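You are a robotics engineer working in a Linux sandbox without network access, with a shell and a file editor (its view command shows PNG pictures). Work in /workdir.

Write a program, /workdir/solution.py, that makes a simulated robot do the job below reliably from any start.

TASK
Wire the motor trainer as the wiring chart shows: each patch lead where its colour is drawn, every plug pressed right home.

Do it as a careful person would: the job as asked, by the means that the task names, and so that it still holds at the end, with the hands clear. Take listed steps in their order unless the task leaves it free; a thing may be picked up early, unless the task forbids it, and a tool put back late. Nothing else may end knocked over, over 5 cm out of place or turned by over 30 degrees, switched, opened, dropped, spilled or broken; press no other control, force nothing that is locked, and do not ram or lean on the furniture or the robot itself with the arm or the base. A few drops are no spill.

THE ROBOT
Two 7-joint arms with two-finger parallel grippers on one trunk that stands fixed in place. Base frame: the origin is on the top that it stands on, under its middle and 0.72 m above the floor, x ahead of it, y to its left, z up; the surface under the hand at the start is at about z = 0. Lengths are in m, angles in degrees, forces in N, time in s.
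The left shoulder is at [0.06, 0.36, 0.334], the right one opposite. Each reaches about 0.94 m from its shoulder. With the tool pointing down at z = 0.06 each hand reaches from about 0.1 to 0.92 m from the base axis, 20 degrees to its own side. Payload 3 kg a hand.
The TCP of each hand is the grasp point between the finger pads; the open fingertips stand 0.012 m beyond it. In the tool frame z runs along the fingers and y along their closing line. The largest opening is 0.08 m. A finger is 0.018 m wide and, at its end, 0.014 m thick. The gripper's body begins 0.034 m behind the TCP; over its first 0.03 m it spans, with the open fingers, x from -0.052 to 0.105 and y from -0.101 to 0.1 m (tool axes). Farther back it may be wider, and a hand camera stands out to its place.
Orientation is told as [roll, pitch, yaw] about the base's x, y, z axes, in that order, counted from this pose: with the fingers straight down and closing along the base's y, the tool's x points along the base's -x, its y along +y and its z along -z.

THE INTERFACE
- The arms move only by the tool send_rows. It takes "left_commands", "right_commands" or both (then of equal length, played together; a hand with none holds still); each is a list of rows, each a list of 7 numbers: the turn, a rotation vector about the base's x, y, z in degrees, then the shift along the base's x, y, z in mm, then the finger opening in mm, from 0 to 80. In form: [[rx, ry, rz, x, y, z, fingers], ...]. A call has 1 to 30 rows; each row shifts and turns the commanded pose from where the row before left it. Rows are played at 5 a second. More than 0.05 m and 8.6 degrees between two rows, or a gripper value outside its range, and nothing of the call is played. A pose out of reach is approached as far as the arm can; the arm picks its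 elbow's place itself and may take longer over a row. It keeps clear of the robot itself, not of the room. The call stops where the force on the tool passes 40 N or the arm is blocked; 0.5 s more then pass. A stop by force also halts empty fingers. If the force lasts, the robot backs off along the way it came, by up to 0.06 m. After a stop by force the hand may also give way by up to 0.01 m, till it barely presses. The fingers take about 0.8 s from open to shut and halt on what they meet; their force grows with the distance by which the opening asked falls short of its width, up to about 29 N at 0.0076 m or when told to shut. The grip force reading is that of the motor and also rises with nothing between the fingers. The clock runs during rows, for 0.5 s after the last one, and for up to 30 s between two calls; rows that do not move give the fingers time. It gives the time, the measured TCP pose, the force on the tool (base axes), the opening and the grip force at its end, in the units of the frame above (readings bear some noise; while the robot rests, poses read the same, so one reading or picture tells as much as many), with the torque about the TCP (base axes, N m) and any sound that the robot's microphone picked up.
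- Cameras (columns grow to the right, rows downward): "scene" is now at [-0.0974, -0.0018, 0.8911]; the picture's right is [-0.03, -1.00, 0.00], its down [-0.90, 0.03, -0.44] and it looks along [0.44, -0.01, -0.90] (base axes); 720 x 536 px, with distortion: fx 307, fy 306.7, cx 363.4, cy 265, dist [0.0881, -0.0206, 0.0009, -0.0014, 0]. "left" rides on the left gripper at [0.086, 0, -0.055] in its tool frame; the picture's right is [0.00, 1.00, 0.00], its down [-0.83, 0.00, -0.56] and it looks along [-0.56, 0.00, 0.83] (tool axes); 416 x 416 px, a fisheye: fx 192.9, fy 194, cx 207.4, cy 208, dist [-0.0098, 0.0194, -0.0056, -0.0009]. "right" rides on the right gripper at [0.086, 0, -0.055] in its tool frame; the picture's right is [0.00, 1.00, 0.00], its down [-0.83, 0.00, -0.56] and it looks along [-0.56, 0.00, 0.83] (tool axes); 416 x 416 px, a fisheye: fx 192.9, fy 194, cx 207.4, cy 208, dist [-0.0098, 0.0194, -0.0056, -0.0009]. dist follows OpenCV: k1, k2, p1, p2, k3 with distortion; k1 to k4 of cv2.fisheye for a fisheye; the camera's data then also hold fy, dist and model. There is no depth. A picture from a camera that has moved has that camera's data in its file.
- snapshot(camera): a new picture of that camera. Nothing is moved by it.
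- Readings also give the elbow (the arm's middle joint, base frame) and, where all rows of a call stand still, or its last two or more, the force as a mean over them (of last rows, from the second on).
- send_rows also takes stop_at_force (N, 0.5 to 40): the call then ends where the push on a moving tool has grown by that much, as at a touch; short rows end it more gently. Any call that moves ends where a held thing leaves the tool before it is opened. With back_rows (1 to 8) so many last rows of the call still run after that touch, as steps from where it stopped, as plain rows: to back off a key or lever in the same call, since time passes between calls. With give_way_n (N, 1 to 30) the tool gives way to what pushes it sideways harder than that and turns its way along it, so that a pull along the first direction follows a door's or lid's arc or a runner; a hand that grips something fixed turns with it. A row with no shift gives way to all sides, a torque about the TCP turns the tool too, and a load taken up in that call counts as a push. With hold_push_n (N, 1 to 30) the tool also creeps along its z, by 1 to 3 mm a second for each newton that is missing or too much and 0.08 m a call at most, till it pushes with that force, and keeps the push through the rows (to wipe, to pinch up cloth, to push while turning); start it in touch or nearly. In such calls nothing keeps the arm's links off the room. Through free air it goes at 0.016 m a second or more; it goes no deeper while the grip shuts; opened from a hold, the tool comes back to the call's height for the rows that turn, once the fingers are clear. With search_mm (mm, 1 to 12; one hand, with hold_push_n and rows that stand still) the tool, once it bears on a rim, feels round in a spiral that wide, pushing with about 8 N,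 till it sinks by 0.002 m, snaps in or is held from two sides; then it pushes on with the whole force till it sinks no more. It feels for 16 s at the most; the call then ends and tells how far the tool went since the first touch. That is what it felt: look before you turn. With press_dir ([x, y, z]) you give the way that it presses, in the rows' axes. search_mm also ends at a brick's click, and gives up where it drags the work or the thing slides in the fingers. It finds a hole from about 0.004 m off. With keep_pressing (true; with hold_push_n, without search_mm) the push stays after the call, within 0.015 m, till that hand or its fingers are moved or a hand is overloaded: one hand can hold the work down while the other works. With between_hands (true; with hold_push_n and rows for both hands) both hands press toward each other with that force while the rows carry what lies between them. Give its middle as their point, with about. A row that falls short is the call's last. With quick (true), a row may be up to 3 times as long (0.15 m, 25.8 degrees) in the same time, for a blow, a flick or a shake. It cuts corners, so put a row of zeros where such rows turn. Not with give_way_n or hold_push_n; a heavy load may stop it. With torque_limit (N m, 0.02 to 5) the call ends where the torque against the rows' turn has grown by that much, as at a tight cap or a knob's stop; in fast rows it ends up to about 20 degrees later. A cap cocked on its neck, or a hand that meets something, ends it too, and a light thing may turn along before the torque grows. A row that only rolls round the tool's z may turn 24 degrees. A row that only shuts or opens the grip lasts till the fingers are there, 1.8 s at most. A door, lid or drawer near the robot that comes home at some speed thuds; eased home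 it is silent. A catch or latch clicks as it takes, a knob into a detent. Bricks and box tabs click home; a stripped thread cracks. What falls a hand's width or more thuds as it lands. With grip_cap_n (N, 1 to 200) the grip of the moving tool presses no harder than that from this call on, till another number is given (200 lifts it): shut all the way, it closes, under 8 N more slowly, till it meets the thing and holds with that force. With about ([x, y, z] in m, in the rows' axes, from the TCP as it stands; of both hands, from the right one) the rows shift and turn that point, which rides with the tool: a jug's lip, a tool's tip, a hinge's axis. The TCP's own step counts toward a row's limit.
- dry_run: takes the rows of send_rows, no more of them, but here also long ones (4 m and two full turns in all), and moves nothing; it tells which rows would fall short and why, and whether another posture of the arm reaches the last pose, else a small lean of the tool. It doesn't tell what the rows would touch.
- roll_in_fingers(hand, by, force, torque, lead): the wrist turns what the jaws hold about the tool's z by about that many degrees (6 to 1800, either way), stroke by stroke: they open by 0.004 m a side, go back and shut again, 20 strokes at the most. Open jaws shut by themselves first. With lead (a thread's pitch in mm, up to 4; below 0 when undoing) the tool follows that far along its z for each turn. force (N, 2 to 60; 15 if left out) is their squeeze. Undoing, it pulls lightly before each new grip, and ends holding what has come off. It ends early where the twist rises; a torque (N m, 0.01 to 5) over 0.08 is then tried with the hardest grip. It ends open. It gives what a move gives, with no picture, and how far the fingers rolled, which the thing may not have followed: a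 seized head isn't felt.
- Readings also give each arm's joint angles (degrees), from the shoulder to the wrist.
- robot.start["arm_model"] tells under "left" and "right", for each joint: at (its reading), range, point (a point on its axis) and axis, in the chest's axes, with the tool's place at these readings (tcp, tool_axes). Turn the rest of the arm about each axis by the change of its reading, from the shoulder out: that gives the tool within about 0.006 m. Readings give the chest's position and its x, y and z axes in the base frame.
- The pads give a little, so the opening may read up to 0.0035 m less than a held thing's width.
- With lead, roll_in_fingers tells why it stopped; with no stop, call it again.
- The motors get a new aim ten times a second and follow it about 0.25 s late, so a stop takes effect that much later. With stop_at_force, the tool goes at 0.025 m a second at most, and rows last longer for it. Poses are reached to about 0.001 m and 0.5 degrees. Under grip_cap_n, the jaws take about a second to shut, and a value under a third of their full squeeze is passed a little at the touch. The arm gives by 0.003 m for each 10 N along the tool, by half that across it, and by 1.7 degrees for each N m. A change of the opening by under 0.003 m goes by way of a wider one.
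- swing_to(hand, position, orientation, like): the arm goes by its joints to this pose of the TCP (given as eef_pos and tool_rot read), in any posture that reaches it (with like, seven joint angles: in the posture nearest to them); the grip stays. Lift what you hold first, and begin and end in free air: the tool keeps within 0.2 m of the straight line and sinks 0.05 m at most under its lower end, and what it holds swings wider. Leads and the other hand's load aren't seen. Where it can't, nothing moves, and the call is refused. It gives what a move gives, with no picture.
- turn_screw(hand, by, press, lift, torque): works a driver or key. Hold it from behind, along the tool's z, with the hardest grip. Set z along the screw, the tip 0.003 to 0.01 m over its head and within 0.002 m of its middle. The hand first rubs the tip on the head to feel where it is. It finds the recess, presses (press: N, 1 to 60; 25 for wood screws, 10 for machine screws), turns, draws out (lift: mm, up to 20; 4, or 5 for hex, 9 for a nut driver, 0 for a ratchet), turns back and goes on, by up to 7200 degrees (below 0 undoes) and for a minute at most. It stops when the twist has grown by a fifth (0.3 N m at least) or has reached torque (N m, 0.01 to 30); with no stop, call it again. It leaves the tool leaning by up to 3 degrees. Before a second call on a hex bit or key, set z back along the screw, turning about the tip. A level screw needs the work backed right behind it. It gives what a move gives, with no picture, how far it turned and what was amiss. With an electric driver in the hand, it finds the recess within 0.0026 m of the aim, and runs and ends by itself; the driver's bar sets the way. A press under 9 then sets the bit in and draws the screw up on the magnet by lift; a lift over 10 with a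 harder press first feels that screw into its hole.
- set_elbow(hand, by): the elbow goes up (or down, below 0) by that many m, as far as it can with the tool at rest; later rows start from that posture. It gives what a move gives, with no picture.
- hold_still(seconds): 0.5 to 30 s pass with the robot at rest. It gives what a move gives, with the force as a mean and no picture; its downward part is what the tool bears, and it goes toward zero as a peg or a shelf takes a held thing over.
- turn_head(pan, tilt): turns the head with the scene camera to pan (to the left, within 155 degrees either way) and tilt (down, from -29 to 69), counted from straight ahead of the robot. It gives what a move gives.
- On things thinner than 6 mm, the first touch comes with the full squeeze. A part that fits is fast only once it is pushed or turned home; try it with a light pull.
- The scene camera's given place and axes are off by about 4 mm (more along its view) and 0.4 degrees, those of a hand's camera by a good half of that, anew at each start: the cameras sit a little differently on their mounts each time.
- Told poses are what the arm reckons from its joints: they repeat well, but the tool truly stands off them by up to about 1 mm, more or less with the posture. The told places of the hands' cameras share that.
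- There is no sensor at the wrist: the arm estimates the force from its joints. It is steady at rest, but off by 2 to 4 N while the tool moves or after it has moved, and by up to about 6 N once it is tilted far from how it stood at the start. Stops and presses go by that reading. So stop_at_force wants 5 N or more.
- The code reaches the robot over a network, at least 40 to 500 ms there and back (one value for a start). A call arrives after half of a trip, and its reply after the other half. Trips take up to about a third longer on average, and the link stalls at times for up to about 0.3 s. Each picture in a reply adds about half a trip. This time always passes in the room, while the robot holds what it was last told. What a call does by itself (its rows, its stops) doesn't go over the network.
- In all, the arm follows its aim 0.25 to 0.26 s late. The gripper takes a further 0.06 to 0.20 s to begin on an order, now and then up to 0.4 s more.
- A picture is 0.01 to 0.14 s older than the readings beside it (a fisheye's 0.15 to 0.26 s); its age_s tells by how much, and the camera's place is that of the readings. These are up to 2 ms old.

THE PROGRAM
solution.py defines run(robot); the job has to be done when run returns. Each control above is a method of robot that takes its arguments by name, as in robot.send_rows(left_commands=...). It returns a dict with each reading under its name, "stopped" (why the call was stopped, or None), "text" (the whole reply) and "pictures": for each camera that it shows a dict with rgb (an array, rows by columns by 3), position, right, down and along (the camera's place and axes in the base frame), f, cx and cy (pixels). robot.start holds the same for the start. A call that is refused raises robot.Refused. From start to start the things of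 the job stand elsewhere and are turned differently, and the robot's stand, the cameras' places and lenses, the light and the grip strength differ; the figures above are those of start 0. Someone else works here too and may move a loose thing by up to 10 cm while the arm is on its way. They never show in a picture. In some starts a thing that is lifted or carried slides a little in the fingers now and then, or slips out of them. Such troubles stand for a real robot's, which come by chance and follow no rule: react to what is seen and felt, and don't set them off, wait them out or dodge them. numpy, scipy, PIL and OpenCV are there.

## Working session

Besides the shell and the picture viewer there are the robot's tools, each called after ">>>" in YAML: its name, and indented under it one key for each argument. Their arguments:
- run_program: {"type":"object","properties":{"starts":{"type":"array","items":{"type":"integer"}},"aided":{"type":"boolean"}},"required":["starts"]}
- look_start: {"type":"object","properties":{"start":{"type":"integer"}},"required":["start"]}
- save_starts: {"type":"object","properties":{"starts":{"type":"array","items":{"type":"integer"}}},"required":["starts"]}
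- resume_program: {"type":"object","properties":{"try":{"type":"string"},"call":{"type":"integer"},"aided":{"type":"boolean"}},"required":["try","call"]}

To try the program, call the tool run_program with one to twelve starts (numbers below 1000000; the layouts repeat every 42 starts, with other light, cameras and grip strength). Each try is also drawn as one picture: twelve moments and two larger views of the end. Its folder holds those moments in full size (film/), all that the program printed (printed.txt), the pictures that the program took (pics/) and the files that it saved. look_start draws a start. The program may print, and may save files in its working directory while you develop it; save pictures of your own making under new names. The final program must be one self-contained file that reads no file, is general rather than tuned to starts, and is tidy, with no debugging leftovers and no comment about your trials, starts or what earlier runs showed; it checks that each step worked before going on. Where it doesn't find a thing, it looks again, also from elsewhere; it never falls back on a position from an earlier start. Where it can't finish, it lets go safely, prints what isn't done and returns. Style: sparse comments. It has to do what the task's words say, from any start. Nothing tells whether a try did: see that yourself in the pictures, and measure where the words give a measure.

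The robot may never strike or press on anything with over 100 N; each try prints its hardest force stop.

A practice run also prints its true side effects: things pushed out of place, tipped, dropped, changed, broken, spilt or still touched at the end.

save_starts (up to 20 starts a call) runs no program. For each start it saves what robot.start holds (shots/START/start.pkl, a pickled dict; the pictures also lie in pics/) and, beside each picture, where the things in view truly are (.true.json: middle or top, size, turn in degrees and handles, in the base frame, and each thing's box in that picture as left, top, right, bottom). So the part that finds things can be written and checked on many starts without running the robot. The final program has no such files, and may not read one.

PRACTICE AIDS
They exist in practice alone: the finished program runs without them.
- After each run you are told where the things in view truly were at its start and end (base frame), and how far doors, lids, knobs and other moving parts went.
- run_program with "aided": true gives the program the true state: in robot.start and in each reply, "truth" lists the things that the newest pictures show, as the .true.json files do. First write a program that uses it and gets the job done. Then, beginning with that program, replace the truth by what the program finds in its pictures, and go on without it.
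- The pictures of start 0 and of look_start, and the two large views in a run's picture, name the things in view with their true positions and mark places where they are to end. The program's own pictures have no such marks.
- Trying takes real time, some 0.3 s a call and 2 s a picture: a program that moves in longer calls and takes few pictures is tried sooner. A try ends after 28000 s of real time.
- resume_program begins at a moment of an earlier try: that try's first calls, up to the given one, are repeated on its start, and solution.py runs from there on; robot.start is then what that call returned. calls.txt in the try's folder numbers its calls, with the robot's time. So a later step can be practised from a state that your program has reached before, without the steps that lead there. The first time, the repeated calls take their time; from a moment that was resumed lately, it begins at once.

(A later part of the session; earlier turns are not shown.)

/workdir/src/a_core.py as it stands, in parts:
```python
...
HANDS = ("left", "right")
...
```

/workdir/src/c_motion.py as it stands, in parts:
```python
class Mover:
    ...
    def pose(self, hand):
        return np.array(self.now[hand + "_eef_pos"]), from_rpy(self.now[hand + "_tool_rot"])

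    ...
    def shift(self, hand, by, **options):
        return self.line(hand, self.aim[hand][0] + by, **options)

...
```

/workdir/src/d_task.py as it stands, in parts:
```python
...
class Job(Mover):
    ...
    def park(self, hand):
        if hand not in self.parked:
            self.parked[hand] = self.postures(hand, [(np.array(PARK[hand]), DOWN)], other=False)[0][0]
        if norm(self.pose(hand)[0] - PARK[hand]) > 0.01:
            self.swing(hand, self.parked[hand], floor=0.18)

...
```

```bash
cd /workdir && cat src/b_vision.py
```

```text
def ramp(x, low, high):
    return np.clip((x - low) / (high - low), 0, 1)


def climb(score, x, spread, rounds=12, n=120):
    """Maximises a score that takes many guesses at once."""
    rng = np.random.default_rng(1)
    x, spread = np.array(x, float), np.array(spread, float)
    shape, best = np.diag(spread), x
    for _ in range(rounds):
        guesses = x + rng.normal(size=(n, len(x))) @ shape
        guesses[0], guesses[1] = x, best
        values = score(guesses)
        top = guesses[np.argsort(-values)[:n // 8]]
        best, value = top[0], values.max()
        steps = top - x
        cover = 0.3 * shape.T @ shape + 0.7 * steps.T @ steps / len(top) + np.diag(0.01 * spread + 1e-9) ** 2
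        x, shape = top.mean(0), np.linalg.cholesky(cover).T
    return best, value


def box_depth(origin, rays, low, high):
    """How far rays go until they enter a box, and through which pair of faces."""
    rays = np.where(np.abs(rays) < 1e-6, 1e-6, rays)
    a, b = (np.asarray(low) - origin) / rays, (np.asarray(high) - origin) / rays
    enter, leave = np.minimum(a, b), np.maximum(a, b).min(-1)
    depth = enter.max(-1)
    return np.where((depth < leave) & (depth > 0), depth, np.inf), enter.argmax(-1)


class Camera:
    """What is learnt about one camera: how it sits on its mount and what it shows as white."""

    def __init__(self):
        self.mount = np.zeros(6)
        self.white = np.ones(3)
        self.grid = None


class View:
    """A picture with its geometry. `robot` holds the spheres of the arms when it was taken."""

    def __init__(self, picture, camera, robot):
        self.picture, self.camera, self.robot = picture, camera, robot
        self.rgb = picture["rgb"].astype(np.float32)
        self.fisheye = picture.get("model") == "fisheye"
        self.f = np.array([picture["f"], picture.get("fy", picture["f"])])
        self.centre = np.array([picture["cx"], picture["cy"]])
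        self.dist = np.array(picture.get("dist", [0] * 5), float)
        self.maps, self.depth, self.dark, self.printed = {}, None, None, None
        self.place(camera.mount)

    def place(self, mount):
        axes = np.array([self.picture[k] for k in ("right", "down", "along")])
        self.position = self.picture["position"] + mount[:3] @ axes
        self.axes = Rotation.from_rotvec(mount[3:]).as_matrix().T @ axes
        return self

    def bend(self, q):
        d = self.dist
        if self.fisheye:
            r = norm(q[..., :2]) + 1e-12
            t = np.arctan2(r, q[..., 2])
            s = t * t
            return q[..., :2] * (t * (1 + s * (d[0] + s * (d[1] + s * (d[2] + s * d[3])))) / r)[..., None]
        a, b = np.moveaxis(q[..., :2] / np.maximum(q[..., 2:], 1e-3), -1, 0)
        s = a * a + b * b
        m = np.minimum(s, 3)
        k = 1 + m * (d[0] + m * (d[1] + m * d[4]))
        return np.stack([a * k + 2 * d[2] * a * b + d[3] * (s + 2 * a * a),
                         b * k + 2 * d[3] * a * b + d[2] * (s + 2 * b * b)], -1)

    def project(self, P):
        return self.bend((P - self.position) @ self.axes.T) * self.f + self.centre

    def local_rays(self, uv):
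        want = (np.asarray(uv, float) - self.centre) / self.f
        guess = want
        for _ in range(6):
            r = norm(guess)[..., None] + 1e-12
            q = np.concatenate([guess * np.sin(r) / r, np.cos(r)] if self.fisheye else [guess, 1 + 0 * r], -1)
            guess = guess + want - self.bend(q)
        return unit(q)

    def rays(self, uv):
        return self.local_rays(uv) @ self.axes

    def read(self, image, P):
        uv = np.clip(self.project(P), -5, 2000).astype(np.float32)
        flat = uv.reshape(-1, 2)
        padded = np.resize(flat, (len(flat) // 256 + 1, 256, 2))
        values = cv2.remap(image, padded[..., 0], padded[..., 1], cv2.INTER_LINEAR)
        return values.reshape(-1, *image.shape[2:])[:len(flat)].reshape(*uv.shape[:-1], *image.shape[2:])

    def blot(self, image, centres, radii, values):
        """Paints balls into an image."""
        ring = np.radians(np.arange(0, 360, 20))
        for centre, radius, value in zip(*np.broadcast_arrays(np.arange(len(centres)), radii, values)):
            way = centres[centre] - self.position
            away = norm(way)
            if away > 1.1 * radius and way @ self.axes[2] > away * (0.05 if self.fisheye else 0.3):
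                a, b = frame(way, self.axes[0] + 0.3 * self.axes[1]).T[:2]
                rim = np.cos(ring)[:, None] * a + np.sin(ring)[:, None] * b
                rim = centres[centre] + rim * radius / np.sqrt(1 - (radius / away) ** 2)
                outline = np.clip(self.project(rim), -3000, 3000).round().astype(np.int32)
                cv2.fillConvexPoly(image, outline, float(value))

    def survey(self, room):
        """Works out for each pixel how far off the known things are, and where they are dark or printed."""
        height, width = self.rgb.shape[:2]
        if self.camera.grid is None:
            pixels = np.stack(np.meshgrid(np.arange(width), np.arange(height)), -1)
            self.camera.grid = self.local_rays(pixels).astype(np.float32)
        rays = self.camera.grid[::2, ::2] @ self.axes
        board, dark = np.full(rays.shape[:2], np.inf), np.zeros(rays.shape[:2], bool)
        if room.chart is not None:
            foot, axes = room.chart_frame()
            half = CHART_WIDTH / 2
            board = box_depth((self.position - foot) @ axes, rays @ axes,
                              (0.008, -half, -0.02), (CHART_HEIGHT, half, -0.003))[0]
        depth = np.minimum(board, 9)
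        if room.trainer is not None:
            origin, local = room.in_trainer_frame(self.position), rays @ turn(Z, room.trainer[2])
            low, high = TRAINER_HALF * [-1, -1, 0], TRAINER_HALF
            depth = np.minimum(depth, box_depth(origin, local, low, high)[0])
            reach, face = box_depth(origin, local, low - 0.0015, high + 0.0015)
            dark = np.isfinite(reach) & (face != 2)
        self.depth, self.dark, self.printed = (
            cv2.resize(a.astype(np.float32), (width, height), interpolation=cv2.INTER_NEAREST)
            for a in (depth, dark, board == depth))
        if room.trainer is not None:
            self.blot(self.dark, room.on_trainer(LAYOUT), 0.0075, 1)
        centres, radii = self.robot
        away = norm(centres - self.position)
        order = np.argsort(-away)
        self.blot(self.depth, centres[order], radii[order], away[order])
        self.dark[self.depth < cv2.resize(depth, (width, height), interpolation=cv2.INTER_NEAREST) - 0.001] = 1
        if self.fisheye:
            self.depth[self.camera.grid[..., 2] < 0.46] = 0
        self.maps = {}
        return self

    def sees(self, P, slack=0.002):
        return self.read(self.depth, P) > norm(P - self.position) - slack

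    def shade(self):
        if "shade" not in self.maps:
            rgb = self.rgb / self.camera.white.astype(np.float32)
            value = rgb.max(2)
            a, b = rgb[..., 0] - (rgb[..., 1] + rgb[..., 2]) / 2, 0.866 * (rgb[..., 1] - rgb[..., 2])
            bright = np.percentile(value[self.depth > 0][::7], 85)
            self.maps["shade"] = np.degrees(np.arctan2(b, a)), np.hypot(a, b) / (value + 8), value / bright
        return self.maps["shade"]

    def likeness(self, colour):
        """From -1 to 1: how much each pixel has that colour. 0 where the picture cannot tell."""
        if colour not in self.maps:
            hue, saturation, value = self.shade()
            if colour == "black":
                ground = cv2.morphologyEx(value, cv2.MORPH_CLOSE, np.ones((29, 29), np.uint8)) + 0.01
                like = ramp(value / np.minimum(ground, 0.75), 0.8, 0.42) * ramp(saturation, 0.4, 0.26)
                like = np.minimum(like, 1 - 0.5 * self.dark)
            else:
                centre, full = HUES[colour]
                off = (hue - centre + 180) % 360 - 180
                below, above = {"red": (25, 11), "orange": (11, 12), "yellow": (13, 25)}.get(colour, (25, 25))
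                like = ramp(off, -below - 3, 3 - below) * ramp(off, above + 3, above - 3)
                like *= ramp(saturation, 0.22 if colour == "blue" else 0.1, 0.9 * full) * ramp(value, 0.12, 0.22)
            self.maps[colour] = (2 * like - 1).astype(np.float32)
        return self.maps[colour]


def flat_grid(xs, ys, z):
    return np.stack(np.meshgrid(xs, ys, [z], indexing="ij"), -1)[:, :, 0]


def place_layout(pose):
    return np.c_[LAYOUT, np.zeros(len(LAYOUT))] @ turn(Z, pose[2]).T + [pose[0], pose[1], RING_TOP]


def find_trainer(view):
    """The pose (x, y, yaw) at which the twelve sockets fall on dark spots, or None."""
    step, pad = 0.002, 70
    xs, ys = np.arange(0.1, 0.68, step), np.arange(-0.35, 0.38, step)
    grey = np.log(view.read(view.rgb, flat_grid(xs, ys, RING_TOP)).max(2) + 10)
    spots = cv2.morphologyEx(grey, cv2.MORPH_BLACKHAT, np.ones((13, 13), np.uint8))
    spots = cv2.GaussianBlur(spots, (0, 0), 2.0) - cv2.GaussianBlur(spots, (0, 0), 5.0)
    spots = np.pad(np.sqrt(np.clip(spots, 0, 0.25)), pad)
    best, pose = 2.6, None
    for yaw in np.arange(-36, 36.1, 1.5):
        offsets = np.round(place_layout((0, 0, yaw))[:, :2] / step).astype(int) + pad
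        total = sum(spots[i:i + len(xs), j:j + len(ys)] for i, j in offsets)
        i, j = np.unravel_index(total.argmax(), total.shape)
        if total[i, j] > best:
            best, pose = total[i, j], np.array([xs[i], ys[j], yaw])
    return pose


def find_socket(view, near):
    """The middle of the dark ring next to `near`, or None if it is not seen whole."""
    steps = np.arange(-30, 31) * 0.0004
    patch = flat_grid(steps, steps, 0)
    radius, grey = norm(patch), view.rgb.max(2)
    for turns in range(5):
        values = view.read(grey, near + patch)
        light = np.percentile(values, 80) + 1
        weight = np.maximum(ramp(values, 0.8 * light, 0.5 * light), (radius < 0.004) * (turns > 1))
        weight = weight * (radius < (0.011 if turns < 2 else 0.0083)) + 1e-9
        near = near + (patch * weight[..., None]).sum((0, 1)) / weight.sum()
    whole = 6.3 < np.sqrt(weight.sum() * 0.16 / np.pi) < 7.6 and view.sees(near + patch[::10, ::10] * 0.6, 0.02).all()
    return near if whole else None


def calibrate(views, trainer):
    """Finds the mount of the views' camera and the trainer's pose. Returns the pose, or None."""
    camera = views[0].camera
    x = np.r_[camera.mount, trainer]
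    for _ in range(2):
        seen = []
        for view in views:
            view.place(x[:6])
            found = [(i, find_socket(view, P)) for i, P in enumerate(place_layout(x[6:]))]
            seen += [(view, [i for i, P in found if P is not None],
                      view.project(np.reshape([P for _, P in found if P is not None], (-1, 3))))]
        if sum(len(which) >= 5 for _, which, _ in seen) < min(3, len(views)):
            return None

        def errors(x):
            sockets = place_layout(x[6:])
            pixels = [(view.place(x[:6]).project(sockets[which]) - uv).ravel() for view, which, uv in seen]
            return np.concatenate(pixels + [0.3 * x[:3] / 0.004, 0.3 * x[3:6] / 0.008])

        fit = least_squares(errors, x, loss="soft_l1", f_scale=0.3, x_scale=[0.001] * 8 + [0.3])
        x = fit.x
    if np.median(np.abs(fit.fun)) > 0.6:
        return None
    camera.mount = x[:6]
    for view in views:
        view.place(camera.mount)
    return x[6:]


def learn_white(view, room):
    face = room.on_trainer(flat_grid(np.linspace(-0.07, 0.05, 20), np.linspace(-0.1, 0.1, 20), 0)[..., :2])
    white = np.median(view.read(view.rgb, face).reshape(-1, 3), 0) + 1
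    view.camera.white = white / white.mean()


def chart_dots(poses):
    """The twelve dots for each chart pose (x, y, yaw)."""
    up = CHART_MIDDLE + CHART_SCALE * LAYOUT[:, 0]
    lean, yaw = np.radians(CHART_LEAN), np.radians(poses[:, 2:])
    back, left = up * np.sin(lean), CHART_SCALE * LAYOUT[:, 1]
    return np.stack([poses[:, :1] + back * np.cos(yaw) - left * np.sin(yaw),
                     poses[:, 1:2] + back * np.sin(yaw) + left * np.cos(yaw), up * np.cos(lean) + 0 * yaw], -1)


def find_chart(view):
    """The pose at which the chart's dots fall on spots of ink, or None."""
    size = 0.0085 * view.f[0] / norm(view.position - [0.55, 0, 0.14])
    ink = -np.log((view.rgb / view.camera.white).min(2) + 20).astype(np.float32)
    spots = cv2.GaussianBlur(ink, (0, 0), 0.7 * size) - cv2.GaussianBlur(ink, (0, 0), 1.6 * size)
    spots = np.sqrt(np.clip(spots, 0, 0.25))

    def score(poses):
        return view.read(spots, chart_dots(poses)).mean(1)

    poses = np.stack(np.meshgrid(np.arange(0.38, 0.64, 0.007), np.arange(-0.2, 0.3, 0.007),
                                 np.arange(-36, 37, 4.0)), -1).reshape(-1, 3)
    starts = poses[np.argsort(-score(poses))[:3]]
    pose, value = max((climb(score, start, (0.004, 0.004, 2)) for start in starts), key=lambda fit: fit[1])
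    return pose if value > 0.28 else None


def read_chart(view, pose):
    """The two sockets of each colour, or None if the dots are not plain to see."""
    dots = chart_dots(pose[None])[0]
    around = np.array([(0, 0, 0), (0, 1, 0), (0, -1, 0), (0.5, 0, 0.87), (-0.5, 0, -0.87)]) * 0.002
    likeness = np.array([view.read(view.likeness(c), dots[:, None] + around).mean(1) for c in COLOURS])
    slots, chosen = linear_sum_assignment(-np.repeat(likeness, 2, 0))
    if (likeness[slots // 2, chosen] <= likeness.max(0)[chosen] - 1e-6).any() or likeness.max(0).min() < -0.4:
        return None
    return {colour: [NAMES[j] for j in chosen[2 * i:2 * i + 2]] for i, colour in enumerate(COLOURS)}


def plug_outline():
    """Points on a plug's outline: along, across, rim bulge, outward (across, along), weight."""
    rows = [(a, s * RADIUS, 0, s, 0, 0.46 / 12) for a in np.linspace(-0.002, 0.002 - BODY, 6) for s in (-1, 1)]
    for angle in np.radians([30, 55, 125, 150]):
        rows += [(0, RADIUS * np.cos(angle), RADIUS * np.sin(angle), 0.5 * np.cos(angle), 1, 0.34 / 4)]
    rows += [(-BODY - a, s * 0.003, 0, s, 0, 0.2 / 4) for a in (0.0045, 0.007) for s in (-1, 1)]
    return np.array(rows).T


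OUTLINE = plug_outline()


def plug_evidence(clues, F, U, blur=0.0):
    """How well plugs with faces F and pins along U fit the clues (pairs of a view and a likeness).

    Gives the sum of the evidence and the most that it could be for what is in sight.
    """
    along, across, bulge, out_across, out_along, weight = (a[:, None] for a in OUTLINE)
    spine = F[:, None] + along * U[:, None]
    total, most = 0, 0
    for view, like in clues:
        sight = spine - view.position
        pixel = norm(sight)[..., None] / view.f[0]
        sight = unit(sight)
        side = unit(np.cross(U[:, None], sight))
        ahead = np.cross(sight, side)
        end_on = np.abs((sight * U[:, None]).sum(2, keepdims=True))
        edge = spine + across * side + bulge * end_on * ahead
        step = np.maximum(blur, np.clip(1.3 * pixel, 0.0009, 0.003)) * (out_across * side + out_along * ahead)
        core = spine + 0.4 * across * side - 0.002 * out_along * ahead
        inner, outer, core = view.read(like, np.stack([edge - step, edge + step, core]))
        seen = view.sees(edge) * weight[:, 0] * np.minimum(0.0014 / pixel[..., 0], 1)
        total = total + (seen * (0.4 * (inner - outer) + 0.3 * core - 0.1 - 0.5 * end_on[..., 0] ** 8)).sum(1)
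        most = most + seen.sum(1)
    return total, most


def cord_evidence(clues, F, U):
    """From -1 to 1: whether a cord leaves the rear end rather than the pin."""
    total, most = 0, 1e-6
    for view, like in clues:
        side = unit(np.cross(U, F - view.position))[:, None]
        for along, sign in ((-0.040, 1), (-0.046, 1), (0.012, -1), (0.021, -1)):
            P = (F + along * U)[:, None] + side * np.linspace(-1, 1, 5)[:, None] * (0.003 if sign > 0 else 0.002)
            seen = view.sees(P[:, 2])
            total, most = total + sign * seen * view.read(like, P).max(1), most + seen
    return total / most


def tilted(u, angles):
    """Directions turned from u sideways and upward by small angles (radians)."""
    up, side = frame(u, Z if abs(u[2]) < 0.9 else X).T[:2]
    return unit(u + angles[:, :1] * side + angles[:, 1:] * up)


class Plug:
    def __init__(self, face, pin, score=0.0):
        self.face, self.pin, self.score = face, pin, score

    def at(self, along):
        return self.face + np.multiply.outer(along, self.pin)

    @property
    def middle(self):
        return self.at(-BODY / 2)


def resting(room, F, U):
    """Favours plugs that lie on the table or the trainer, and forbids plugs inside them."""
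    ends = F[:, None] + np.array([PIN, 0, -BODY])[:, None] * U[:, None]
    over = np.minimum(ends[..., 2], room.trainer_distance(ends))
    over = over - np.array([0.002, RADIUS, RADIUS]) * np.sqrt(1.0001 - U[:, 2:] ** 2)
    lowest = over.min(1)
    return np.minimum(lowest, 0) * 60 - 0.1 * ramp(lowest, 0, 0.008) - 0.1 * ramp(np.abs(U[:, 2]), 0, 0.5)


def fit_plug(clues, plug, room):
    def unpack(x):
        U = tilted(plug.pin, x[:, 3:])
        return plug.middle + x[:, :3] + U * BODY / 2, U

    def score(x, blur):
        return plug_evidence(clues, *unpack(x), blur)[0] + resting(room, *unpack(x))

    x, _ = climb(lambda x: score(x, 0.002), np.zeros(5), [0.002] * 3 + [0.15] * 2, 5, 80)
    x, _ = climb(lambda x: score(x, 0), x, [0.001] * 3 + [0.08] * 2, 7, 80)
    F, U = unpack(x[None])
    total, most = plug_evidence(clues, F, U)
    score = total / np.maximum(most + 0.1, 0.8) + resting(room, F, U) + 0.15 * (cord_evidence(clues, F, U) - 0.7)
    return Plug(F[0], U[0], float(score[0]))


def thick_spots(clues, room, within, heights):
    """Points at these heights where the colour is as thick as a plug's body."""
    seeds = []
    for view, like in clues:
        row, column = np.nonzero((like > 0.3) & (view.depth > 0.07))
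        rays = view.camera.grid[row, column] @ view.axes
        rays = rays[rays[:, 2] < -0.15]
        P = view.position + rays[:, None] * ((heights - view.position[2]) / rays[:, 2:])[..., None]
        seeds.append(P[view.sees(P)])
    P = np.concatenate(seeds)
    P = P[np.unique(np.round(P / 0.003), axis=0, return_index=True)[1]]
    P = P[within(P) & (room.distance(P) > 0.002)]
    ring = np.exp(2j * np.pi * np.arange(8) / 8)
    star = np.r_[0, 0.003 * ring[::2], 0.012 * ring][:, None]
    total, most = np.zeros(len(P)), 0.3 if len(heights) < 3 else 1.0
    for view, like in clues:
        side = unit(np.cross(P - view.position, view.axes[1]))
        up = unit(np.cross(P - view.position, side))
        values = view.read(like, P[:, None] + star.real * side[:, None] + star.imag * up[:, None])
        seen = view.sees(P)
        total, most = total + seen * (values[:, :5].mean(1) - np.maximum(values[:, 5:].mean(1) + 0.3, 0)), most + seen
    thick, picked = total / most, []
    while len(picked) < 40 and len(P) and thick.max() > 0.1:
        picked.append(P[thick.argmax()])
        thick[norm(P - picked[-1]) < 0.007] = -9
    return picked


def find_plugs(views, colour, room, within, count=2, known=()):
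    """Loose plugs of a colour other than the known ones. `within` tells for points whether to look there."""
    clues = [(view, np.minimum(view.likeness(colour), 1 - view.printed)) for view in views]

    def explain(plug):
        for view, like in clues:
            blank = np.zeros_like(like)
            view.blot(blank, plug.at(np.linspace(-0.003, -BODY, 8)), 0.0065, 1)
            like[blank > 0] = np.minimum(like[blank > 0], 0)

    for plug in known:
        explain(plug)
    level = [turn(Z, yaw) @ X for yaw in range(0, 360, 12)]
    steep = [turn(Z, yaw) @ turn(Y, dip) @ X for dip, step in ((0, 20), (30, 24), (-30, 24), (60, 45))
             for yaw in range(0, 360, step)] + [-Z]
    searches = [(np.array([RADIUS, SOCKET_TOP + RADIUS]), level, 0.55)]
    if len(views) > 1:
        searches.append((np.arange(0.008, 0.12, 0.004), steep, 0.45))
    plugs = []
    for heights, ways, enough in searches:
        spots = thick_spots(clues, room, within, heights) if len(plugs) < count else []
        if not spots:
            continue
        U = np.tile(ways, (len(spots) * 3, 1))
        F = np.repeat(spots * 3, len(ways), 0) + U * np.repeat([0.009, 0.014, 0.019], len(U) // 3)[:, None]
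        total, most = plug_evidence(clues, F, U, 0.0025)
        value = total / (most + 0.3) + np.maximum(resting(room, F, U), -0.25) + 0.1 * cord_evidence(clues, F, U)
        middles, fits = F - U * BODY / 2, []
        while len(fits) < 2 * count + 2 and value.max() > 0.15:
            i = value.argmax()
            fits.append(fit_plug(clues, Plug(F[i], U[i]), room))
            for middle, pin in ((middles[i], U[i]), (fits[-1].middle, fits[-1].pin)):
                value[(norm(middles - middle) < 0.012) & (U @ pin > -0.3)] = -9
        for plug in sorted(fits, key=lambda p: -p.score):
            total, most = plug_evidence(clues, plug.face[None], plug.pin[None])
            if len(plugs) < count and min(plug.score, total[0] / (most[0] + 1e-6) + 0.1) > enough:
                plugs.append(plug)
                explain(plug)
    return plugs
```

```bash
cd /workdir && grep -n -e TROUBLE -e REFUSED runs/016_start10/trace.txt runs/016_start23/trace.txt | cut -c1-330; ls runs/016_start10; grep -c . runs/016_start10/calls.txt; tail -3 runs/016_start10/calls.txt | cut -c1-300; nproc; free -g
```

```text
runs/016_start10/trace.txt:369:[315 493s 632r] TROUBLE the right arm did not get where it was sent
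runs/016_start10/trace.txt:370:[315 493s 634r] REFUSED swing_to recover>put_down>swing it found no way there; nothing moved
runs/016_start10/trace.txt:372:[316 496s 636r] TROUBLE the right arm did not get where it was sent
runs/016_start10/trace.txt:384:[324 510s 644r] REFUSED swing_to pick>swing it found no way there; nothing moved
runs/016_start10/trace.txt:386:[325 512s 645r] TROUBLE the left arm did not get where it was sent
runs/016_start10/trace.txt:422:[355 556s 677r] REFUSED swing_to insert>trail>swing it found no way there; nothing moved
runs/016_start10/trace.txt:424:[356 561s 681r] TROUBLE the right arm did not get where it was sent
runs/016_start10/trace.txt:425:[356 561s 684r] REFUSED swing_to recover>put_down>swing it found no way there; nothing moved
runs/016_start10/trace.txt:427:[357 565s 686r] TROUBLE the right arm did not get where it was sent
runs/016_start10/trace.txt:439:[365 576s 694r] REFUSED swing_to pick>swing it found no way there; nothing moved
runs/016_start10/trace.txt:441:[366 578s 694r] TROUBLE the left arm did not get where it was sent
runs/016_start10/trace.txt:476:[395 619s 724r] REFUSED swing_to insert>trail>swing it found no way there; nothing moved
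runs/016_start10/trace.txt:478:[396 623s 727r] TROUBLE the right arm did not get where it was sent
runs/016_start10/trace.txt:479:[396 623s 728r] TROUBLE no place to lay the yellow plug
runs/016_start10/trace.txt:482:[398 626s 730r] TROUBLE the right arm did not get where it was sent
runs/016_start10/trace.txt:490:[402 633s 735r] REFUSED swing_to pick>swing it found no way there; nothing moved
runs/016_start10/trace.txt:492:[403 635s 736r] TROUBLE the left arm did not get where it was sent
runs/016_start23/trace.txt:67:[60 110s 114r] REFUSED swing_to insert>trail>swing it found no way there; nothing moved
runs/016_start23/trace.txt:69:[61 115s 120r] REFUSED swing_to insert>trail>swing it found no way there; nothing moved
runs/016_start23/trace.txt:79:[69 149s 184r] TROUBLE the blue plug did not go into socket M2
runs/016_start23/trace.txt:147:[127 263s 334r] REFUSED swing_to hand_over>swing it found no way there; nothing moved
runs/016_start23/trace.txt:149:[128 269s 339r] TROUBLE the right arm did not get where it was sent
runs/016_start23/trace.txt:151:[129 270s 342r] TROUBLE the right arm did not get where it was sent
runs/016_start23/trace.txt:212:[180 362s 465r] TROUBLE the fingers met something beside the green plug
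runs/016_start23/trace.txt:231:[195 388s 489r] REFUSED swing_to hand_over>swing it found no way there; nothing moved
runs/016_start23/trace.txt:233:[196 392s 493r] TROUBLE the right arm did not get where it was sent
runs/016_start23/trace.txt:234:[196 392s 495r] REFUSED swing_to recover>put_down>swing it found no way there; nothing moved
runs/016_start23/trace.txt:250:[208 417s 520r] REFUSED swing_to pick>swing it found no way there; nothing moved
runs/016_start23/trace.txt:255:[212 424s 524r] TROUBLE the left arm did not get where it was sent
runs/016_start23/trace.txt:287:[238 471s 562r] REFUSED swing_to insert>trail>swing it found no way there; nothing moved
runs/016_start23/trace.txt:289:[239 475s 567r] TROUBLE the right arm did not get where it was sent
runs/016_start23/trace.txt:290:[239 475s 569r] REFUSED swing_to recover>put_down>swing it found no way there; nothing moved
runs/016_start23/trace.txt:292:[240 477s 570r] TROUBLE the right arm did not get where it was sent
runs/016_start23/trace.txt:295:[242 480s 572r] TROUBLE the right arm did not get where it was sent
runs/016_start23/trace.txt:325:[266 527s 604r] REFUSED swing_to insert>trail>swing it found no way there; nothing moved
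runs/016_start23/trace.txt:327:[267 533s 608r] TROUBLE the right arm did not get where it was sent
runs/016_start23/trace.txt:328:[267 533s 610r] REFUSED swing_to recover>put_down>swing it found no way there; nothing moved
runs/016_start23/trace.txt:330:[268 535s 611r] TROUBLE the right arm did not get where it was sent
runs/016_start23/trace.txt:333:[270 538s 613r] TROUBLE the right arm did not get where it was sent
runs/016_start23/trace.txt:364:[295 589s 653r] TROUBLE no room to let the green lead down
runs/016_start23/trace.txt:403:[328 653s 705r] REFUSED swing_to insert>trail>swing it found no way there; nothing moved
runs/016_start23/trace.txt:405:[329 657s 710r] REFUSED swing_to insert>trail>swing it found no way there; nothing moved
runs/016_start23/trace.txt:453:[368 738s 790r] TROUBLE the blue plug did not go into socket A
runs/016_start23/trace.txt:523:[428 858s 879r] TROUBLE the fingers met something beside the green plug
runs/016_start23/trace.txt:555:[454 905s 913r] TROUBLE no room to let the yellow lead down
runs/016_start23/trace.txt:579:[474 948s 961r] TROUBLE the fingers met something beside the black plug
runs/016_start23/trace.txt:673:[552 1111s 1109r] TROUBLE the fingers met something beside the yellow plug
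runs/016_start23/trace.txt:679:[555 1118s 1114r] TROUBLE no place to look from
runs/016_start23/trace.txt:680:[555 1118s 1114r] TROUBLE no place to look from
runs/016_start23/trace.txt:691:[564 1135s 1124r] TROUBLE the fingers met something beside the yellow plug
calls.txt
film
film.png
log.pkl
pics
printed.txt
solution.py
states.pkl
trace.txt
415
413 647.6 s snapshot
414 649.8 s swing_to
415 649.8 s snapshot
2
               total        used        free      shared  buff/cache   available
Mem:               3           0           3           0           0           3
Swap:              0           0           0
```

```bash
cd /workdir && cat > e7.py <<'EOF'
def run(robot):
    import pickle
    global note
    note = lambda *a: None
    job = Job(robot)
    for h in HANDS:
        job.shift(h, Z * max(0.36 - job.pose(h)[0][2], 0)); job.park(h)
    print(robot.start['text'][:1500])
    r = robot.dry_run(right_commands=[[0,0,0,0,30,0,80]]*30)
    print(r.keys()); print(r['text'])
    r = robot.dry_run(right_commands=[[0,0,0,-300,0,0,80],[0,0,0,0,700,0,80]])
    print(r['text'])
    r = robot.dry_run(right_commands=[[0,0,0,-300,0,-300,80],[0,0,0,0,700,0,80]])
    print(r['text'])
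    r = robot.send_rows(right_commands=[[0,0,0,0,30,0,80]]*30)
    print(r['text'])
EOF
cat src/a_core.py src/b_vision.py src/c_motion.py src/d_task.py e7.py > solution.py
```

```text
(no output)
```

>>> run_program:
  starts: [0]

```text
start 0: the program ran to its end; ended at 11 s after 8 calls; force stops 0; side effects: none; picture: runs/017_start0/film.png
truly, at the start (base frame, m): red patch lead middle [0.308, 0.2, 0.004]; red banana plug middle [0.213, 0.205, 0.006], turned -77.0 degrees; red banana plug middle [0.22, 0.176, 0.006], turned -77.0 degrees; black patch lead middle [0.439, 0.251, 0.003]; black banana plug middle [0.346, 0.259, 0.006], turned -85.0 degrees; black banana plug middle [0.348, 0.229, 0.006], turned -85.0 degrees; yellow patch lead middle [0.28, 0.226, 0.003]; yellow banana plug middle [0.212, 0.289, 0.006], turned -124.0 degrees; yellow banana plug middle [0.195, 0.264, 0.006], turned -124.0 degrees; blue patch lead middle [0.291, -0.125, 0.003]; blue banana plug middle [0.205, -0.088, 0.006], turned -87.0 degrees; blue banana plug middle [0.207, -0.118, 0.006], turned -87.0 degrees; green patch lead middle [0.464, -0.223, 0.003]; green banana plug middle [0.376, -0.189, 0.006], turned -102.0 degrees; green banana plug middle [0.37, -0.218, 0.006], turned -102.0 degrees; orange patch lead middle [0.39, -0.275, 0.002]
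truly, at the end (base frame, m): red patch lead middle [0.308, 0.2, 0.004]; red banana plug middle [0.213, 0.205, 0.006], turned -77.0 degrees; red banana plug middle [0.22, 0.176, 0.006], turned -77.0 degrees; black patch lead middle [0.439, 0.251, 0.003]; black banana plug middle [0.346, 0.259, 0.006], turned -85.0 degrees; black banana plug middle [0.348, 0.229, 0.006], turned -85.0 degrees; yellow patch lead middle [0.28, 0.226, 0.003]; yellow banana plug middle [0.212, 0.289, 0.006], turned -124.0 degrees; yellow banana plug middle [0.195, 0.264, 0.006], turned -124.0 degrees; blue patch lead middle [0.291, -0.125, 0.003]; blue banana plug middle [0.205, -0.088, 0.006], turned -87.0 degrees; blue banana plug middle [0.207, -0.118, 0.006], turned -87.0 degrees; green patch lead middle [0.464, -0.223, 0.003]; green banana plug middle [0.376, -0.189, 0.006], turned -102.0 degrees; green banana plug middle [0.37, -0.218, 0.006], turned -102.0 degrees; orange patch lead middle [0.39, -0.275, 0.002]
clock: 0.0
left_eef_pos: [0.5517, 0.3346, 0.2573]
left_tool_rot: [0.0, 0.0, 0.0]
left_ft_force: [0.0, 0.0, 0.0]
left_moment: [0.0, 0.0, 0.0]
left_finger_gap: 0.0799
left_grasp_force: 0.1
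left_joint angles: [0.9, -3.9, 2.1, 135.1, 0.2, 48.8, 2.8]
left_elbow: [0.1211, 0.3559, 0.6551]
right_eef_pos: [0.6225, -0.196, 0.2906]
right_tool_rot: [0.0, 0.1, 0.1]
right_ft_force: [0.0, 0.0, 0.0]
right_moment: [0.0, 0.0, 0.0]
right_finger_gap: 0.0799
right_grasp_force: 0.0
right_joint angles: [10.4, 8.8, 6.1, 113.6, -1.1, 57.7, 16.9]
right_elbow: [0.1861, -0.3281, 0.634]
chest position: [-0.0002, -0.0001, 0.3341]
chest axes: [[1.0, 0.0, 0.0], [0.0, 1.0, 0.0], [0.0, 0.0, 1.0]]
head pan, tilt: [-1.7, 63.9]
dict_keys(['stopped', 'text', 'right hand would fall short', 'pictures'])
right hand would fall short: row 23, 24, 25, 26, 27, 28, 29, 30 (row 23: the arm is stretched; short by 0.008 m and 0.0 degrees; no clear posture reaches the last pose from here)
every row is in reach
right hand would fall short: row 1, 2 (row 1: the arm would meet the robot's body; short by 0.134 m and 0.0 degrees; no clear posture reaches the last pose from here; it does with the tool turned by [0.0, 15.0, 0.0] degrees about the base axes)
clock: 11.0
left_eef_pos: [0.4992, 0.4444, 0.4199]
left_tool_rot: [-1.7, 0.0, 0.4]
left_ft_force: [-1.2, 15.4, -1.1]
left_moment: [-1.53, -0.15, 0.08]
left_finger_gap: 0.0799
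left_grasp_force: 0.0
left_joint angles: [-4.3, -20.3, -6.3, 126.9, -0.6, 73.5, -9.7]
left_elbow: [0.0271, 0.3671, 0.6591]
right_eef_pos: [0.5042, 0.2437, 0.4221]
right_tool_rot: [1.9, -0.2, -0.2]
right_ft_force: [0.6, -12.3, 0.8]
right_moment: [1.32, 0.11, -0.03]
right_finger_gap: 0.0799
right_grasp_force: 0.0
right_joint angles: [48.8, 55.9, 21.0, 19.5, -17.0, 104.0, 56.4]
right_elbow: [0.2381, -0.1112, 0.4471]
right hand out of reach, approached as far as the arm can: row 23 (row 23: the arm is stretched; short by 0.008 m and 0.0 degrees)
right joints allow a turn about the tool's z of: [60.0, -270.0]
chest position: [-0.0002, -0.0001, 0.3341]
chest axes: [[1.0, 0.0, 0.0], [0.0, 1.0, 0.0], [0.0, 0.0, 1.0]]
head pan, tilt: [-1.7, 63.9]
```

```bash
cd /workdir && sed -n '360,392p;415,428p' runs/016_start10/trace.txt | cut -c1-220; sed -n '310,330p' runs/016_start10/calls.txt; sed -n '60,80p;140,152p' runs/016_start23/trace.txt | cut -c1-220
```

```text
[307 483s 625r]     pick>swing r [0.3142, 0.2618, 0.1532] [-1, -1, 16] F [0.2, -0.5, 1.6] gap 0.0216 
[308 485s 625r]     pick>swing r [0.2825, 0.3171, 0.0735] [0, 0, 17] F [0.2, -1.8, 1.4] gap 0.0216 
[309 486s 626r]     pick>settle r [0.2825, 0.3171, 0.0735] [0, 0, 17] F [0.1, -1.6, 1.3] gap 0.0216 
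[310 486s 626r] snap 53 right pick
[311 487s 627r]     pick>line r [0.281, 0.3198, 0.0357] [0, 0, 15] F [-1.1, -1.1, 4.0] gap 0.0148 
[312 488s 627r]     pick>line r [0.2812, 0.3191, 0.0128] [0, 0, 15] F [0.1, -0.7, 3.2] gap 0.0148 
[313 489s 629r]     pick>grip r [0.2812, 0.3191, 0.0129] [0, 0, 15] F [0.1, 0.0, 3.4] gap 0.0029 
[314 490s 629r]     pick>line r [0.2808, 0.3187, 0.053] [0, 0, 15] F [0.6, -1.8, 0.8] gap 0.0029 
[315 493s 632r]     pick>rise>line r [0.2811, 0.319, 0.3424] [0, 0, 15] F [-0.9, -0.5, 2.4] gap 0.0029 
[315 493s 632r] TROUBLE the right arm did not get where it was sent
[315 493s 634r] REFUSED swing_to recover>put_down>swing it found no way there; nothing moved
[316 496s 636r]     recover>put_down>swing>line r [0.1957, 0.2328, 0.3423] [0, 0, 35] F [0.7, -0.3, 0.9] gap 0.0029 
[316 496s 636r] TROUBLE the right arm did not get where it was sent
[317 497s 637r]     recover>withdraw>grip r [0.1957, 0.2329, 0.3421] [0, 0, 35] F [0.2, -0.7, 1.7] gap 0.0108 heard: thud 
[318 498s 637r]     recover>withdraw>line r [0.1957, 0.2322, 0.3926] [0, 0, 35] F [-1.8, -1.4, 1.7] gap 0.0108 
[319 501s 639r]     recover>withdraw>park>swing r [0.5001, -0.4397, 0.4203] [0, 0, 0] F [-0.4, -0.4, 1.2] gap 0.0108 
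[319 501s 639r] {'orange': (0, 0.2), 'yellow': (0, 0.5)}
[319 501s 639r] ===== orange
[320 505s 641r]     locate>survey>swing l [0.315, -0.273, 0.2523] [-4, -1, -22] F [-1.3, 1.1, -0.9] gap 0.0205 
[321 506s 641r]     locate>survey>swing l [0.2792, -0.314, 0.1857] [-5, -1, -22] F [-0.5, 1.9, 0.4] gap 0.0205 
[322 508s 642r]     locate>survey>settle l [0.2779, -0.314, 0.186] [-5, -1, -22] F [-0.2, 1.8, 0.2] gap 0.0205 
[323 508s 643r] snap 54 left locate>survey
[323 508s 643r] orange [(array([ 0.1987, -0.287 ,  0.0058]), array([-0.989 ,  0.1473,  0.0095]), 0.77), (array([ 0.1942, -0.3166,  0.0056]), array([-0.9899,  0.1418, -0.004 ]), 0.77)]
[324 510s 644r]     pick>grip l [0.278, -0.314, 0.186] [-5, -1, -22] F [-0.6, 1.8, 0.3] gap 0.0223 
[324 510s 644r] REFUSED swing_to pick>swing it found no way there; nothing moved
[325 512s 645r]     pick>swing>line l [0.2121, -0.293, 0.1036] [-1, 0, -12] F [1.4, 1.2, -0.8] gap 0.0223 
[325 512s 645r] TROUBLE the left arm did not get where it was sent
[326 513s 645r]     recover>withdraw>line l [0.2132, -0.2915, 0.1538] [-1, 0, -12] F [-0.4, 1.0, -1.0] gap 0.0223 
[327 514s 646r]     recover>withdraw>rise>line l [0.2123, -0.2915, 0.2002] [-1, 0, -12] F [-0.9, 0.4, -2.4] gap 0.0223 
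[328 518s 647r]     recover>withdraw>park>swing l [0.5153, 0.3915, 0.435] [5, 1, -1] F [2.3, -0.4, -1.5] gap 0.0223 
[329 519s 648r]     recover>withdraw>park>swing l [0.5003, 0.4405, 0.4196] [0, 0, 0] F [-1.0, 1.2, 0.0] gap 0.0223 
[329 519s 648r] {'orange': (0, 0.51), 'yellow': (0, 0.5)}
[329 519s 648r] ===== yellow
[349 547s 670r]     hand_over>line r [0.436, -0.0662, 0.5055] [30, -37, 63] F [-0.8, 0.0, 1.7] gap 0.0256 
[350 548s 671r]     hand_over>line r [0.4302, -0.0459, 0.4864] [30, -37, 63] F [0.0, -2.8, 3.6] gap 0.0256 
[351 550s 672r]     hand_over>line r [0.4233, -0.0237, 0.4642] [30, -37, 63] F [-1.1, -2.2, 2.7] gap 0.0256 
[352 552s 673r]     hand_over>grip r [0.4233, -0.0238, 0.4642] [30, -37, 63] F [-0.7, -2.3, 2.9] gap 0.0115 
[353 553s 674r]     hand_over>grip l [0.4137, -0.0032, 0.4462] [-14, -38, -66] F [-2.4, -0.1, 2.0] gap 0.0216 
[354 554s 675r]     hand_over>line l [0.4129, 0.036, 0.4925] [-14, -38, -66] F [-2.0, -1.3, 1.7] gap 0.0216 
[355 556s 676r]     hand_over>park>swing l [0.5001, 0.4407, 0.4195] [0, 0, 0] F [-1.0, 1.7, 0.2] gap 0.0216 
[355 556s 677r] REFUSED swing_to insert>trail>swing it found no way there; nothing moved
[356 561s 681r]     insert>trail>swing>line r [0.3792, 0.307, 0.4416] [4, -17, 48] F [-0.6, -2.2, 3.3] gap 0.0115 
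[356 561s 681r] TROUBLE the right arm did not get where it was sent
[356 561s 684r] REFUSED swing_to recover>put_down>swing it found no way there; nothing moved
[357 565s 686r]     recover>put_down>swing>line r [0.3801, 0.2951, 0.454] [-15, -13, 97] F [0.2, 0.3, 1.3] gap 0.0115 
[357 565s 686r] TROUBLE the right arm did not get where it was sent
[358 566s 687r]     recover>withdraw>grip r [0.3801, 0.2951, 0.454] [-15, -13, 97] F [0.1, 0.3, 1.2] gap 0.0194 heard: thud, thud 
310 485.6 s snapshot
311 486.7 s send_rows
312 488.2 s send_rows
313 489.4 s send_rows
314 490.4 s send_rows
315 493.2 s send_rows
316 495.9 s send_rows
317 497.1 s send_rows
318 498.1 s send_rows
319 501.4 s swing_to
320 505.1 s swing_to
321 506.3 s swing_to
322 507.9 s send_rows
323 507.9 s snapshot
324 509.9 s send_rows
325 512.1 s send_rows
326 513.4 s send_rows
327 514.4 s send_rows
328 517.6 s swing_to
329 518.7 s swing_to
330 520.6 s swing_to
[54 98s 91r] roll 90
[55 100s 93r]     hand_over>line r [0.426, -0.0407, 0.4564] [48, -9, 23] F [0.4, -1.9, -0.4] gap 0.0262 
[56 102s 96r]     hand_over>line r [0.4194, -0.0174, 0.4346] [48, -9, 23] F [0.8, -1.2, 0.5] gap 0.0262 
[57 104s 100r]     hand_over>grip r [0.4197, -0.0182, 0.4341] [48, -9, 23] F [1.7, -1.7, -0.4] gap 0.0109 
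[58 106s 103r]     hand_over>grip l [0.4043, 0.0045, 0.4174] [-1, -41, -55] F [-2.4, 1.0, 0.9] gap 0.0224 
[59 107s 105r]     hand_over>line l [0.3831, 0.0381, 0.4631] [-1, -41, -55] F [-2.3, 1.0, 0.9] gap 0.0224 
[60 110s 110r]     hand_over>park>swing l [0.4999, 0.4394, 0.4204] [0, 0, 0] F [-0.8, 0.5, 0.6] gap 0.0224 
[60 110s 114r] REFUSED swing_to insert>trail>swing it found no way there; nothing moved
[61 115s 119r]     insert>trail>swing>line r [0.496, -0.1994, 0.5557] [13, 14, 5] F [0.2, 1.5, -0.3] gap 0.0109 
[61 115s 120r] REFUSED swing_to insert>trail>swing it found no way there; nothing moved
[62 118s 124r]     insert>trail>swing>line r [0.4842, -0.3186, 0.4405] [0, -15, 0] F [-0.2, 1.8, -0.2] gap 0.0048 
[63 125s 136r]     insert>trail>through r [0.3534, -0.0927, 0.1255] [0, -15, 0] F [1.6, -1.3, 0.1] gap 0.0048 
[64 126s 140r]     insert>trail>through r [0.3368, -0.0637, 0.1369] [0, -15, 0] F [-0.7, 0.3, -0.2] gap 0.0048 
[65 128s 144r]     insert>line r [0.3379, -0.0636, 0.0904] [0, -15, 0] F [1.1, -0.3, 17.2] gap 0.0049 
[66 128s 146r] snap 14 right insert
[67 130s 149r]     insert>press>line r [0.34, -0.0614, 0.0905] [0, -16, 0] F [1.3, 0.1, 4.9] gap 0.0053 stopped in row 1 (right hand): the force on the tool changed by as much as was asked; the 
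[67 130s 149r] short [0.0033 0.0022 0.0345] False
[68 147s 180r]     insert r [0.3358, -0.0634, 0.0925] [0, -16, 0] F [1.6, 0.2, 10.5] gap 0.0047 
[69 149s 184r]     insert>line r [0.3355, -0.0641, 0.1603] [0, -16, 0] F [1.4, 0.5, -1.4] gap 0.0047 
[69 149s 184r] TROUBLE the blue plug did not go into socket M2
[70 152s 190r]     recover>put_down>swing r [0.2686, -0.1651, 0.1602] [0, 30, -33] F [0.2, 0.2, -1.7] gap 0.0047 
[121 253s 320r]     pick>line l [0.3453, 0.2527, 0.0159] [0, 11, -98] F [-1.1, 1.6, 4.8] gap 0.0095 
[122 254s 323r]     pick>grip l [0.3462, 0.2522, 0.0161] [0, 11, -98] F [0.5, 0.8, 4.9] gap 0.0024 
[123 256s 324r]     pick>line l [0.3469, 0.2628, 0.0537] [0, 11, -99] F [-0.6, 0.5, -0.8] gap 0.0024 
[124 257s 326r]     pick>rise>line l [0.3472, 0.2631, 0.1103] [0, 11, -98] F [-0.6, 0.9, -0.2] gap 0.0024 
[125 260s 330r]     hand_over>swing l [0.4083, 0.1853, 0.1546] [-7, -18, -94] F [-1.8, 0.7, 0.3] gap 0.0024 
[126 261s 331r]     hand_over>grip r [0.5003, -0.4406, 0.42] [0, 0, 0] F [0.0, 0.7, 1.1] gap 0.0265 
[127 263s 333r]     hand_over>swing r [0.5182, -0.375, 0.4526] [10, -6, 6] F [-0.8, 0.3, -0.4] gap 0.0265 
[127 263s 334r] REFUSED swing_to hand_over>swing it found no way there; nothing moved
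[128 269s 339r]     hand_over>swing>line r [0.3928, 0.1095, 0.2147] [44, -4, -17] F [1.5, 0.8, -0.3] gap 0.0265 
[128 269s 339r] TROUBLE the right arm did not get where it was sent
[129 270s 342r]     recover>withdraw>line r [0.392, 0.1063, 0.2183] [44, -4, -17] F [0.9, 2.1, 0.5] gap 0.0265 
[129 270s 342r] TROUBLE the right arm did not get where it was sent
[130 275s 346r]     recover>withdraw>park>swing r [0.5127, -0.4016, 0.4285] [6, -3, 3] F [-0.7, 0.4, 0.3] gap 0.0265 
```

```bash
cd /workdir && tail -3 runs/016_start10/trace.txt | cut -c1-200; tail -3 runs/016_start23/trace.txt | cut -c1-200; tail -2 runs/016_start23/calls.txt; sed -n '56,66p' runs/016_start23/calls.txt; sed -n '352,360p' runs/016_start10/calls.txt; cat runs/017_start0/calls.txt
```

```text
[413 648s 743r] snap 66 left survey
[414 650s 744r]     park>swing l [0.4995, 0.4398, 0.4198] [0, 0, 0] F [-0.1, -0.2, 0.0] gap 0.0216 
[415 650s 745r] snap 67 scene 
[574 1153s 1133r] snap 86 right survey
[575 1156s 1135r]     park>swing r [0.4997, -0.4404, 0.4203] [0, 0, 0] F [0.2, 1.4, -1.0] gap 0.0221 
[576 1156s 1135r] snap 87 scene 
575 1155.7 s swing_to
576 1156.1 s snapshot
56 102.2 s send_rows
57 104.1 s send_rows
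58 105.7 s send_rows
59 107.2 s send_rows
60 110.3 s swing_to
61 114.8 s send_rows
62 117.7 s send_rows
63 124.8 s send_rows
64 126.3 s send_rows
65 128.1 s send_rows
66 128.5 s snapshot
352 551.5 s send_rows
353 553.3 s send_rows
354 554.5 s send_rows
355 556.5 s swing_to
356 560.9 s send_rows
357 564.9 s send_rows
358 566.1 s send_rows
359 567.1 s send_rows
360 569.3 s swing_to
1 1.6 s send_rows
2 2.6 s swing_to
3 3.8 s send_rows
4 5.5 s swing_to
5 5.6 s dry_run
6 5.6 s dry_run
7 5.7 s dry_run
8 11.0 s send_rows
```

```bash
cd /workdir && sed -i 's/self.n += 1; self.keep(); self.note(.REFUSED/self.keep(); self.note('"'"'REFUSED/' dev.py && grep -n REFUSED dev.py
cat > solution.py <<'EOF'
import numpy as np
def run(robot):
    s = robot.start
    print(s['text'][:900])
    p = np.array(s['right_eef_pos']); o = s['right_tool_rot']
    def t(name, **k):
        try:
            r = robot.swing_to(hand='right', **k); print(name, 'ok', r['right_eef_pos'], r['right_joint angles']); return r
        except robot.Refused as e: print(name, e)
    q = s['right_joint angles']
    t('same', position=p.tolist(), orientation=o, like=q)
    t('small up', position=(p+[0,0,0.02]).tolist(), orientation=o, like=q)
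    t('small down', position=(p+[0,0,-0.02]).tolist(), orientation=o, like=q)
    t('side', position=(p+[0,-0.05,0.0]).tolist(), orientation=o, like=q)
    t('target', position=[0.496,-0.1994,0.5557], orientation=[13,14,5])
    t('target2', position=[0.4842,-0.3186,0.4405], orientation=[0,-15,0])
    t('target3', position=[0.42,-0.1,0.44], orientation=[0,-15,0])
    t('target4', position=[0.42,-0.2,0.44], orientation=[0,-15,0])
    t('target5', position=[0.42,-0.3,0.44], orientation=[0,-15,0])
    t('target6', position=[0.48,-0.3,0.44], orientation=[0,-15,0])
EOF
```

```text
29:                self.keep(); self.note('REFUSED', name, tag, str(e)[:300], k if name == 'swing_to' else ''); raise
```

>>> resume_program:
  try: "016_start23"
  call: 60

```text
start 23: the program ran to its end; ended at 128 s after 10 calls; force stops 0; side effects: blue patch lead b is still touched; blue patch lead is still touched; picture: runs/018_start23/film.png
truly, at the start (base frame, m): red patch lead middle [0.288, 0.196, 0.003]; red banana plug middle [0.194, 0.195, 0.006], turned -80.0 degrees; red banana plug middle [0.199, 0.166, 0.006], turned -80.0 degrees; black patch lead middle [0.468, 0.242, 0.003]; black banana plug middle [0.393, 0.277, 0.006], turned -116.0 degrees; black banana plug middle [0.38, 0.25, 0.006], turned -116.0 degrees; yellow patch lead middle [0.464, 0.416, 0.002]; yellow banana plug middle [0.382, 0.371, 0.006], turned -53.0 degrees; yellow banana plug middle [0.4, 0.348, 0.006], turned -53.0 degrees; blue patch lead middle [0.29, -0.118, 0.003]; blue banana plug middle [0.198, -0.104, 0.006], turned -69.0 degrees; blue banana plug middle [0.209, -0.132, 0.006], turned -69.0 degrees; green patch lead middle [0.455, -0.197, 0.003]; green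 banana plug middle [0.363, -0.209, 0.006], turned -74.0 degrees; green banana plug middle [0.371, -0.238, 0.006], turned -74.0 degrees; orange patch lead middle [0.329, -0.257, 0.002]
truly, at the end (base frame, m): red patch lead middle [0.288, 0.196, 0.003]; red banana plug middle [0.194, 0.195, 0.006], turned -80.0 degrees; red banana plug middle [0.199, 0.166, 0.006], turned -80.0 degrees; black patch lead middle [0.468, 0.242, 0.003]; black banana plug middle [0.393, 0.277, 0.006], turned -116.0 degrees; black banana plug middle [0.38, 0.25, 0.006], turned -116.0 degrees; yellow patch lead middle [0.464, 0.416, 0.002]; yellow banana plug middle [0.382, 0.371, 0.006], turned -53.0 degrees; yellow banana plug middle [0.4, 0.348, 0.006], turned -53.0 degrees; blue patch lead middle [0.46, -0.279, 0.351]; blue banana plug middle [0.438, -0.234, 0.206], turned -45.0 degrees; blue banana plug middle [0.483, -0.299, 0.414], turned -180.0 degrees; green patch lead middle [0.455, -0.197, 0.003]; green banana plug middle [0.363, -0.209, 0.006], turned -74.0 degrees; green banana plug middle [0.371, -0.238, 0.006], turned -74.0 degrees; orange patch lead middle [0.329, -0.257, 0.002]
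clock: 110.3
left_eef_pos: [0.4998, 0.4395, 0.4204]
left_tool_rot: [0.0, 0.0, 0.1]
left_ft_force: [-0.8, 0.5, 0.6]
left_moment: [-0.09, -0.24, 0.22]
left_finger_gap: 0.0224
left_grasp_force: 0.1
left_joint angles: [-4.3, -20.4, -5.1, 127.1, -1.9, 73.3, -8.5]
left_elbow: [0.026, 0.3649, 0.6592]
right_eef_pos: [0.4191, -0.0173, 0.4341]
right_tool_rot: [47.7, -9.2, 23.4]
right_ft_force: [-2.7, 1.3, -0.1]
right_moment: [0.03, 0.01, 0.11]
right_finger_gap: 0.0109
right_grasp_force: 43.1
right_joint angles: [26.7, -18.9, 2.8, 132.3, 54.4, 64.6, -22.0]
right_elbow: [0.037, -0.3669, 0.6601]
chest position: [-0.0001, -0.0003, 0.334]
chest axes: [[1.0, 0.0, 0.0], [0.0, 1.0, 0.0], [0.0, 0.0, 1.0]]
head pan, tilt: [6.6, 62.8]
same ok [0.4187, -0.0161, 0.4339] [26.8, -18.8, 2.9, 132.3, 54.5, 64.5, -22.0]
small up ok [0.4196, -0.0171, 0.4539] [26.5, -19.5, 2.7, 130.3, 53.4, 66.4, -19.9]
small down ok [0.4195, -0.0164, 0.4139] [26.9, -17.8, 3.0, 133.9, 55.6, 62.8, -24.3]
side ok [0.4191, -0.0666, 0.4341] [24.1, -22.7, -0.8, 135.3, 52.0, 69.1, -24.6]
target ok [0.4966, -0.1986, 0.5556] [14.6, -7.7, -1.5, 93.6, 15.3, 105.4, 12.6]
target2 ok [0.4844, -0.3181, 0.4403] [-9.8, -34.1, 13.3, 139.0, 8.1, 59.7, -1.0]
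target3 ok [0.4204, -0.1009, 0.4399] [-3.6, -35.7, 35.0, 134.4, 14.1, 62.8, 23.2]
target4 ok [0.4201, -0.2, 0.4402] [-3.2, -42.5, 23.6, 142.2, 12.7, 63.8, 12.6]
target5 ok [0.4197, -0.3002, 0.4405] [-5.6, -46.4, 12.6, 146.7, 8.8, 64.3, 1.7]
target6 ok [0.4802, -0.3002, 0.4395] [-14.4, -35.6, 19.2, 139.0, 11.8, 60.5, -1.5]
```

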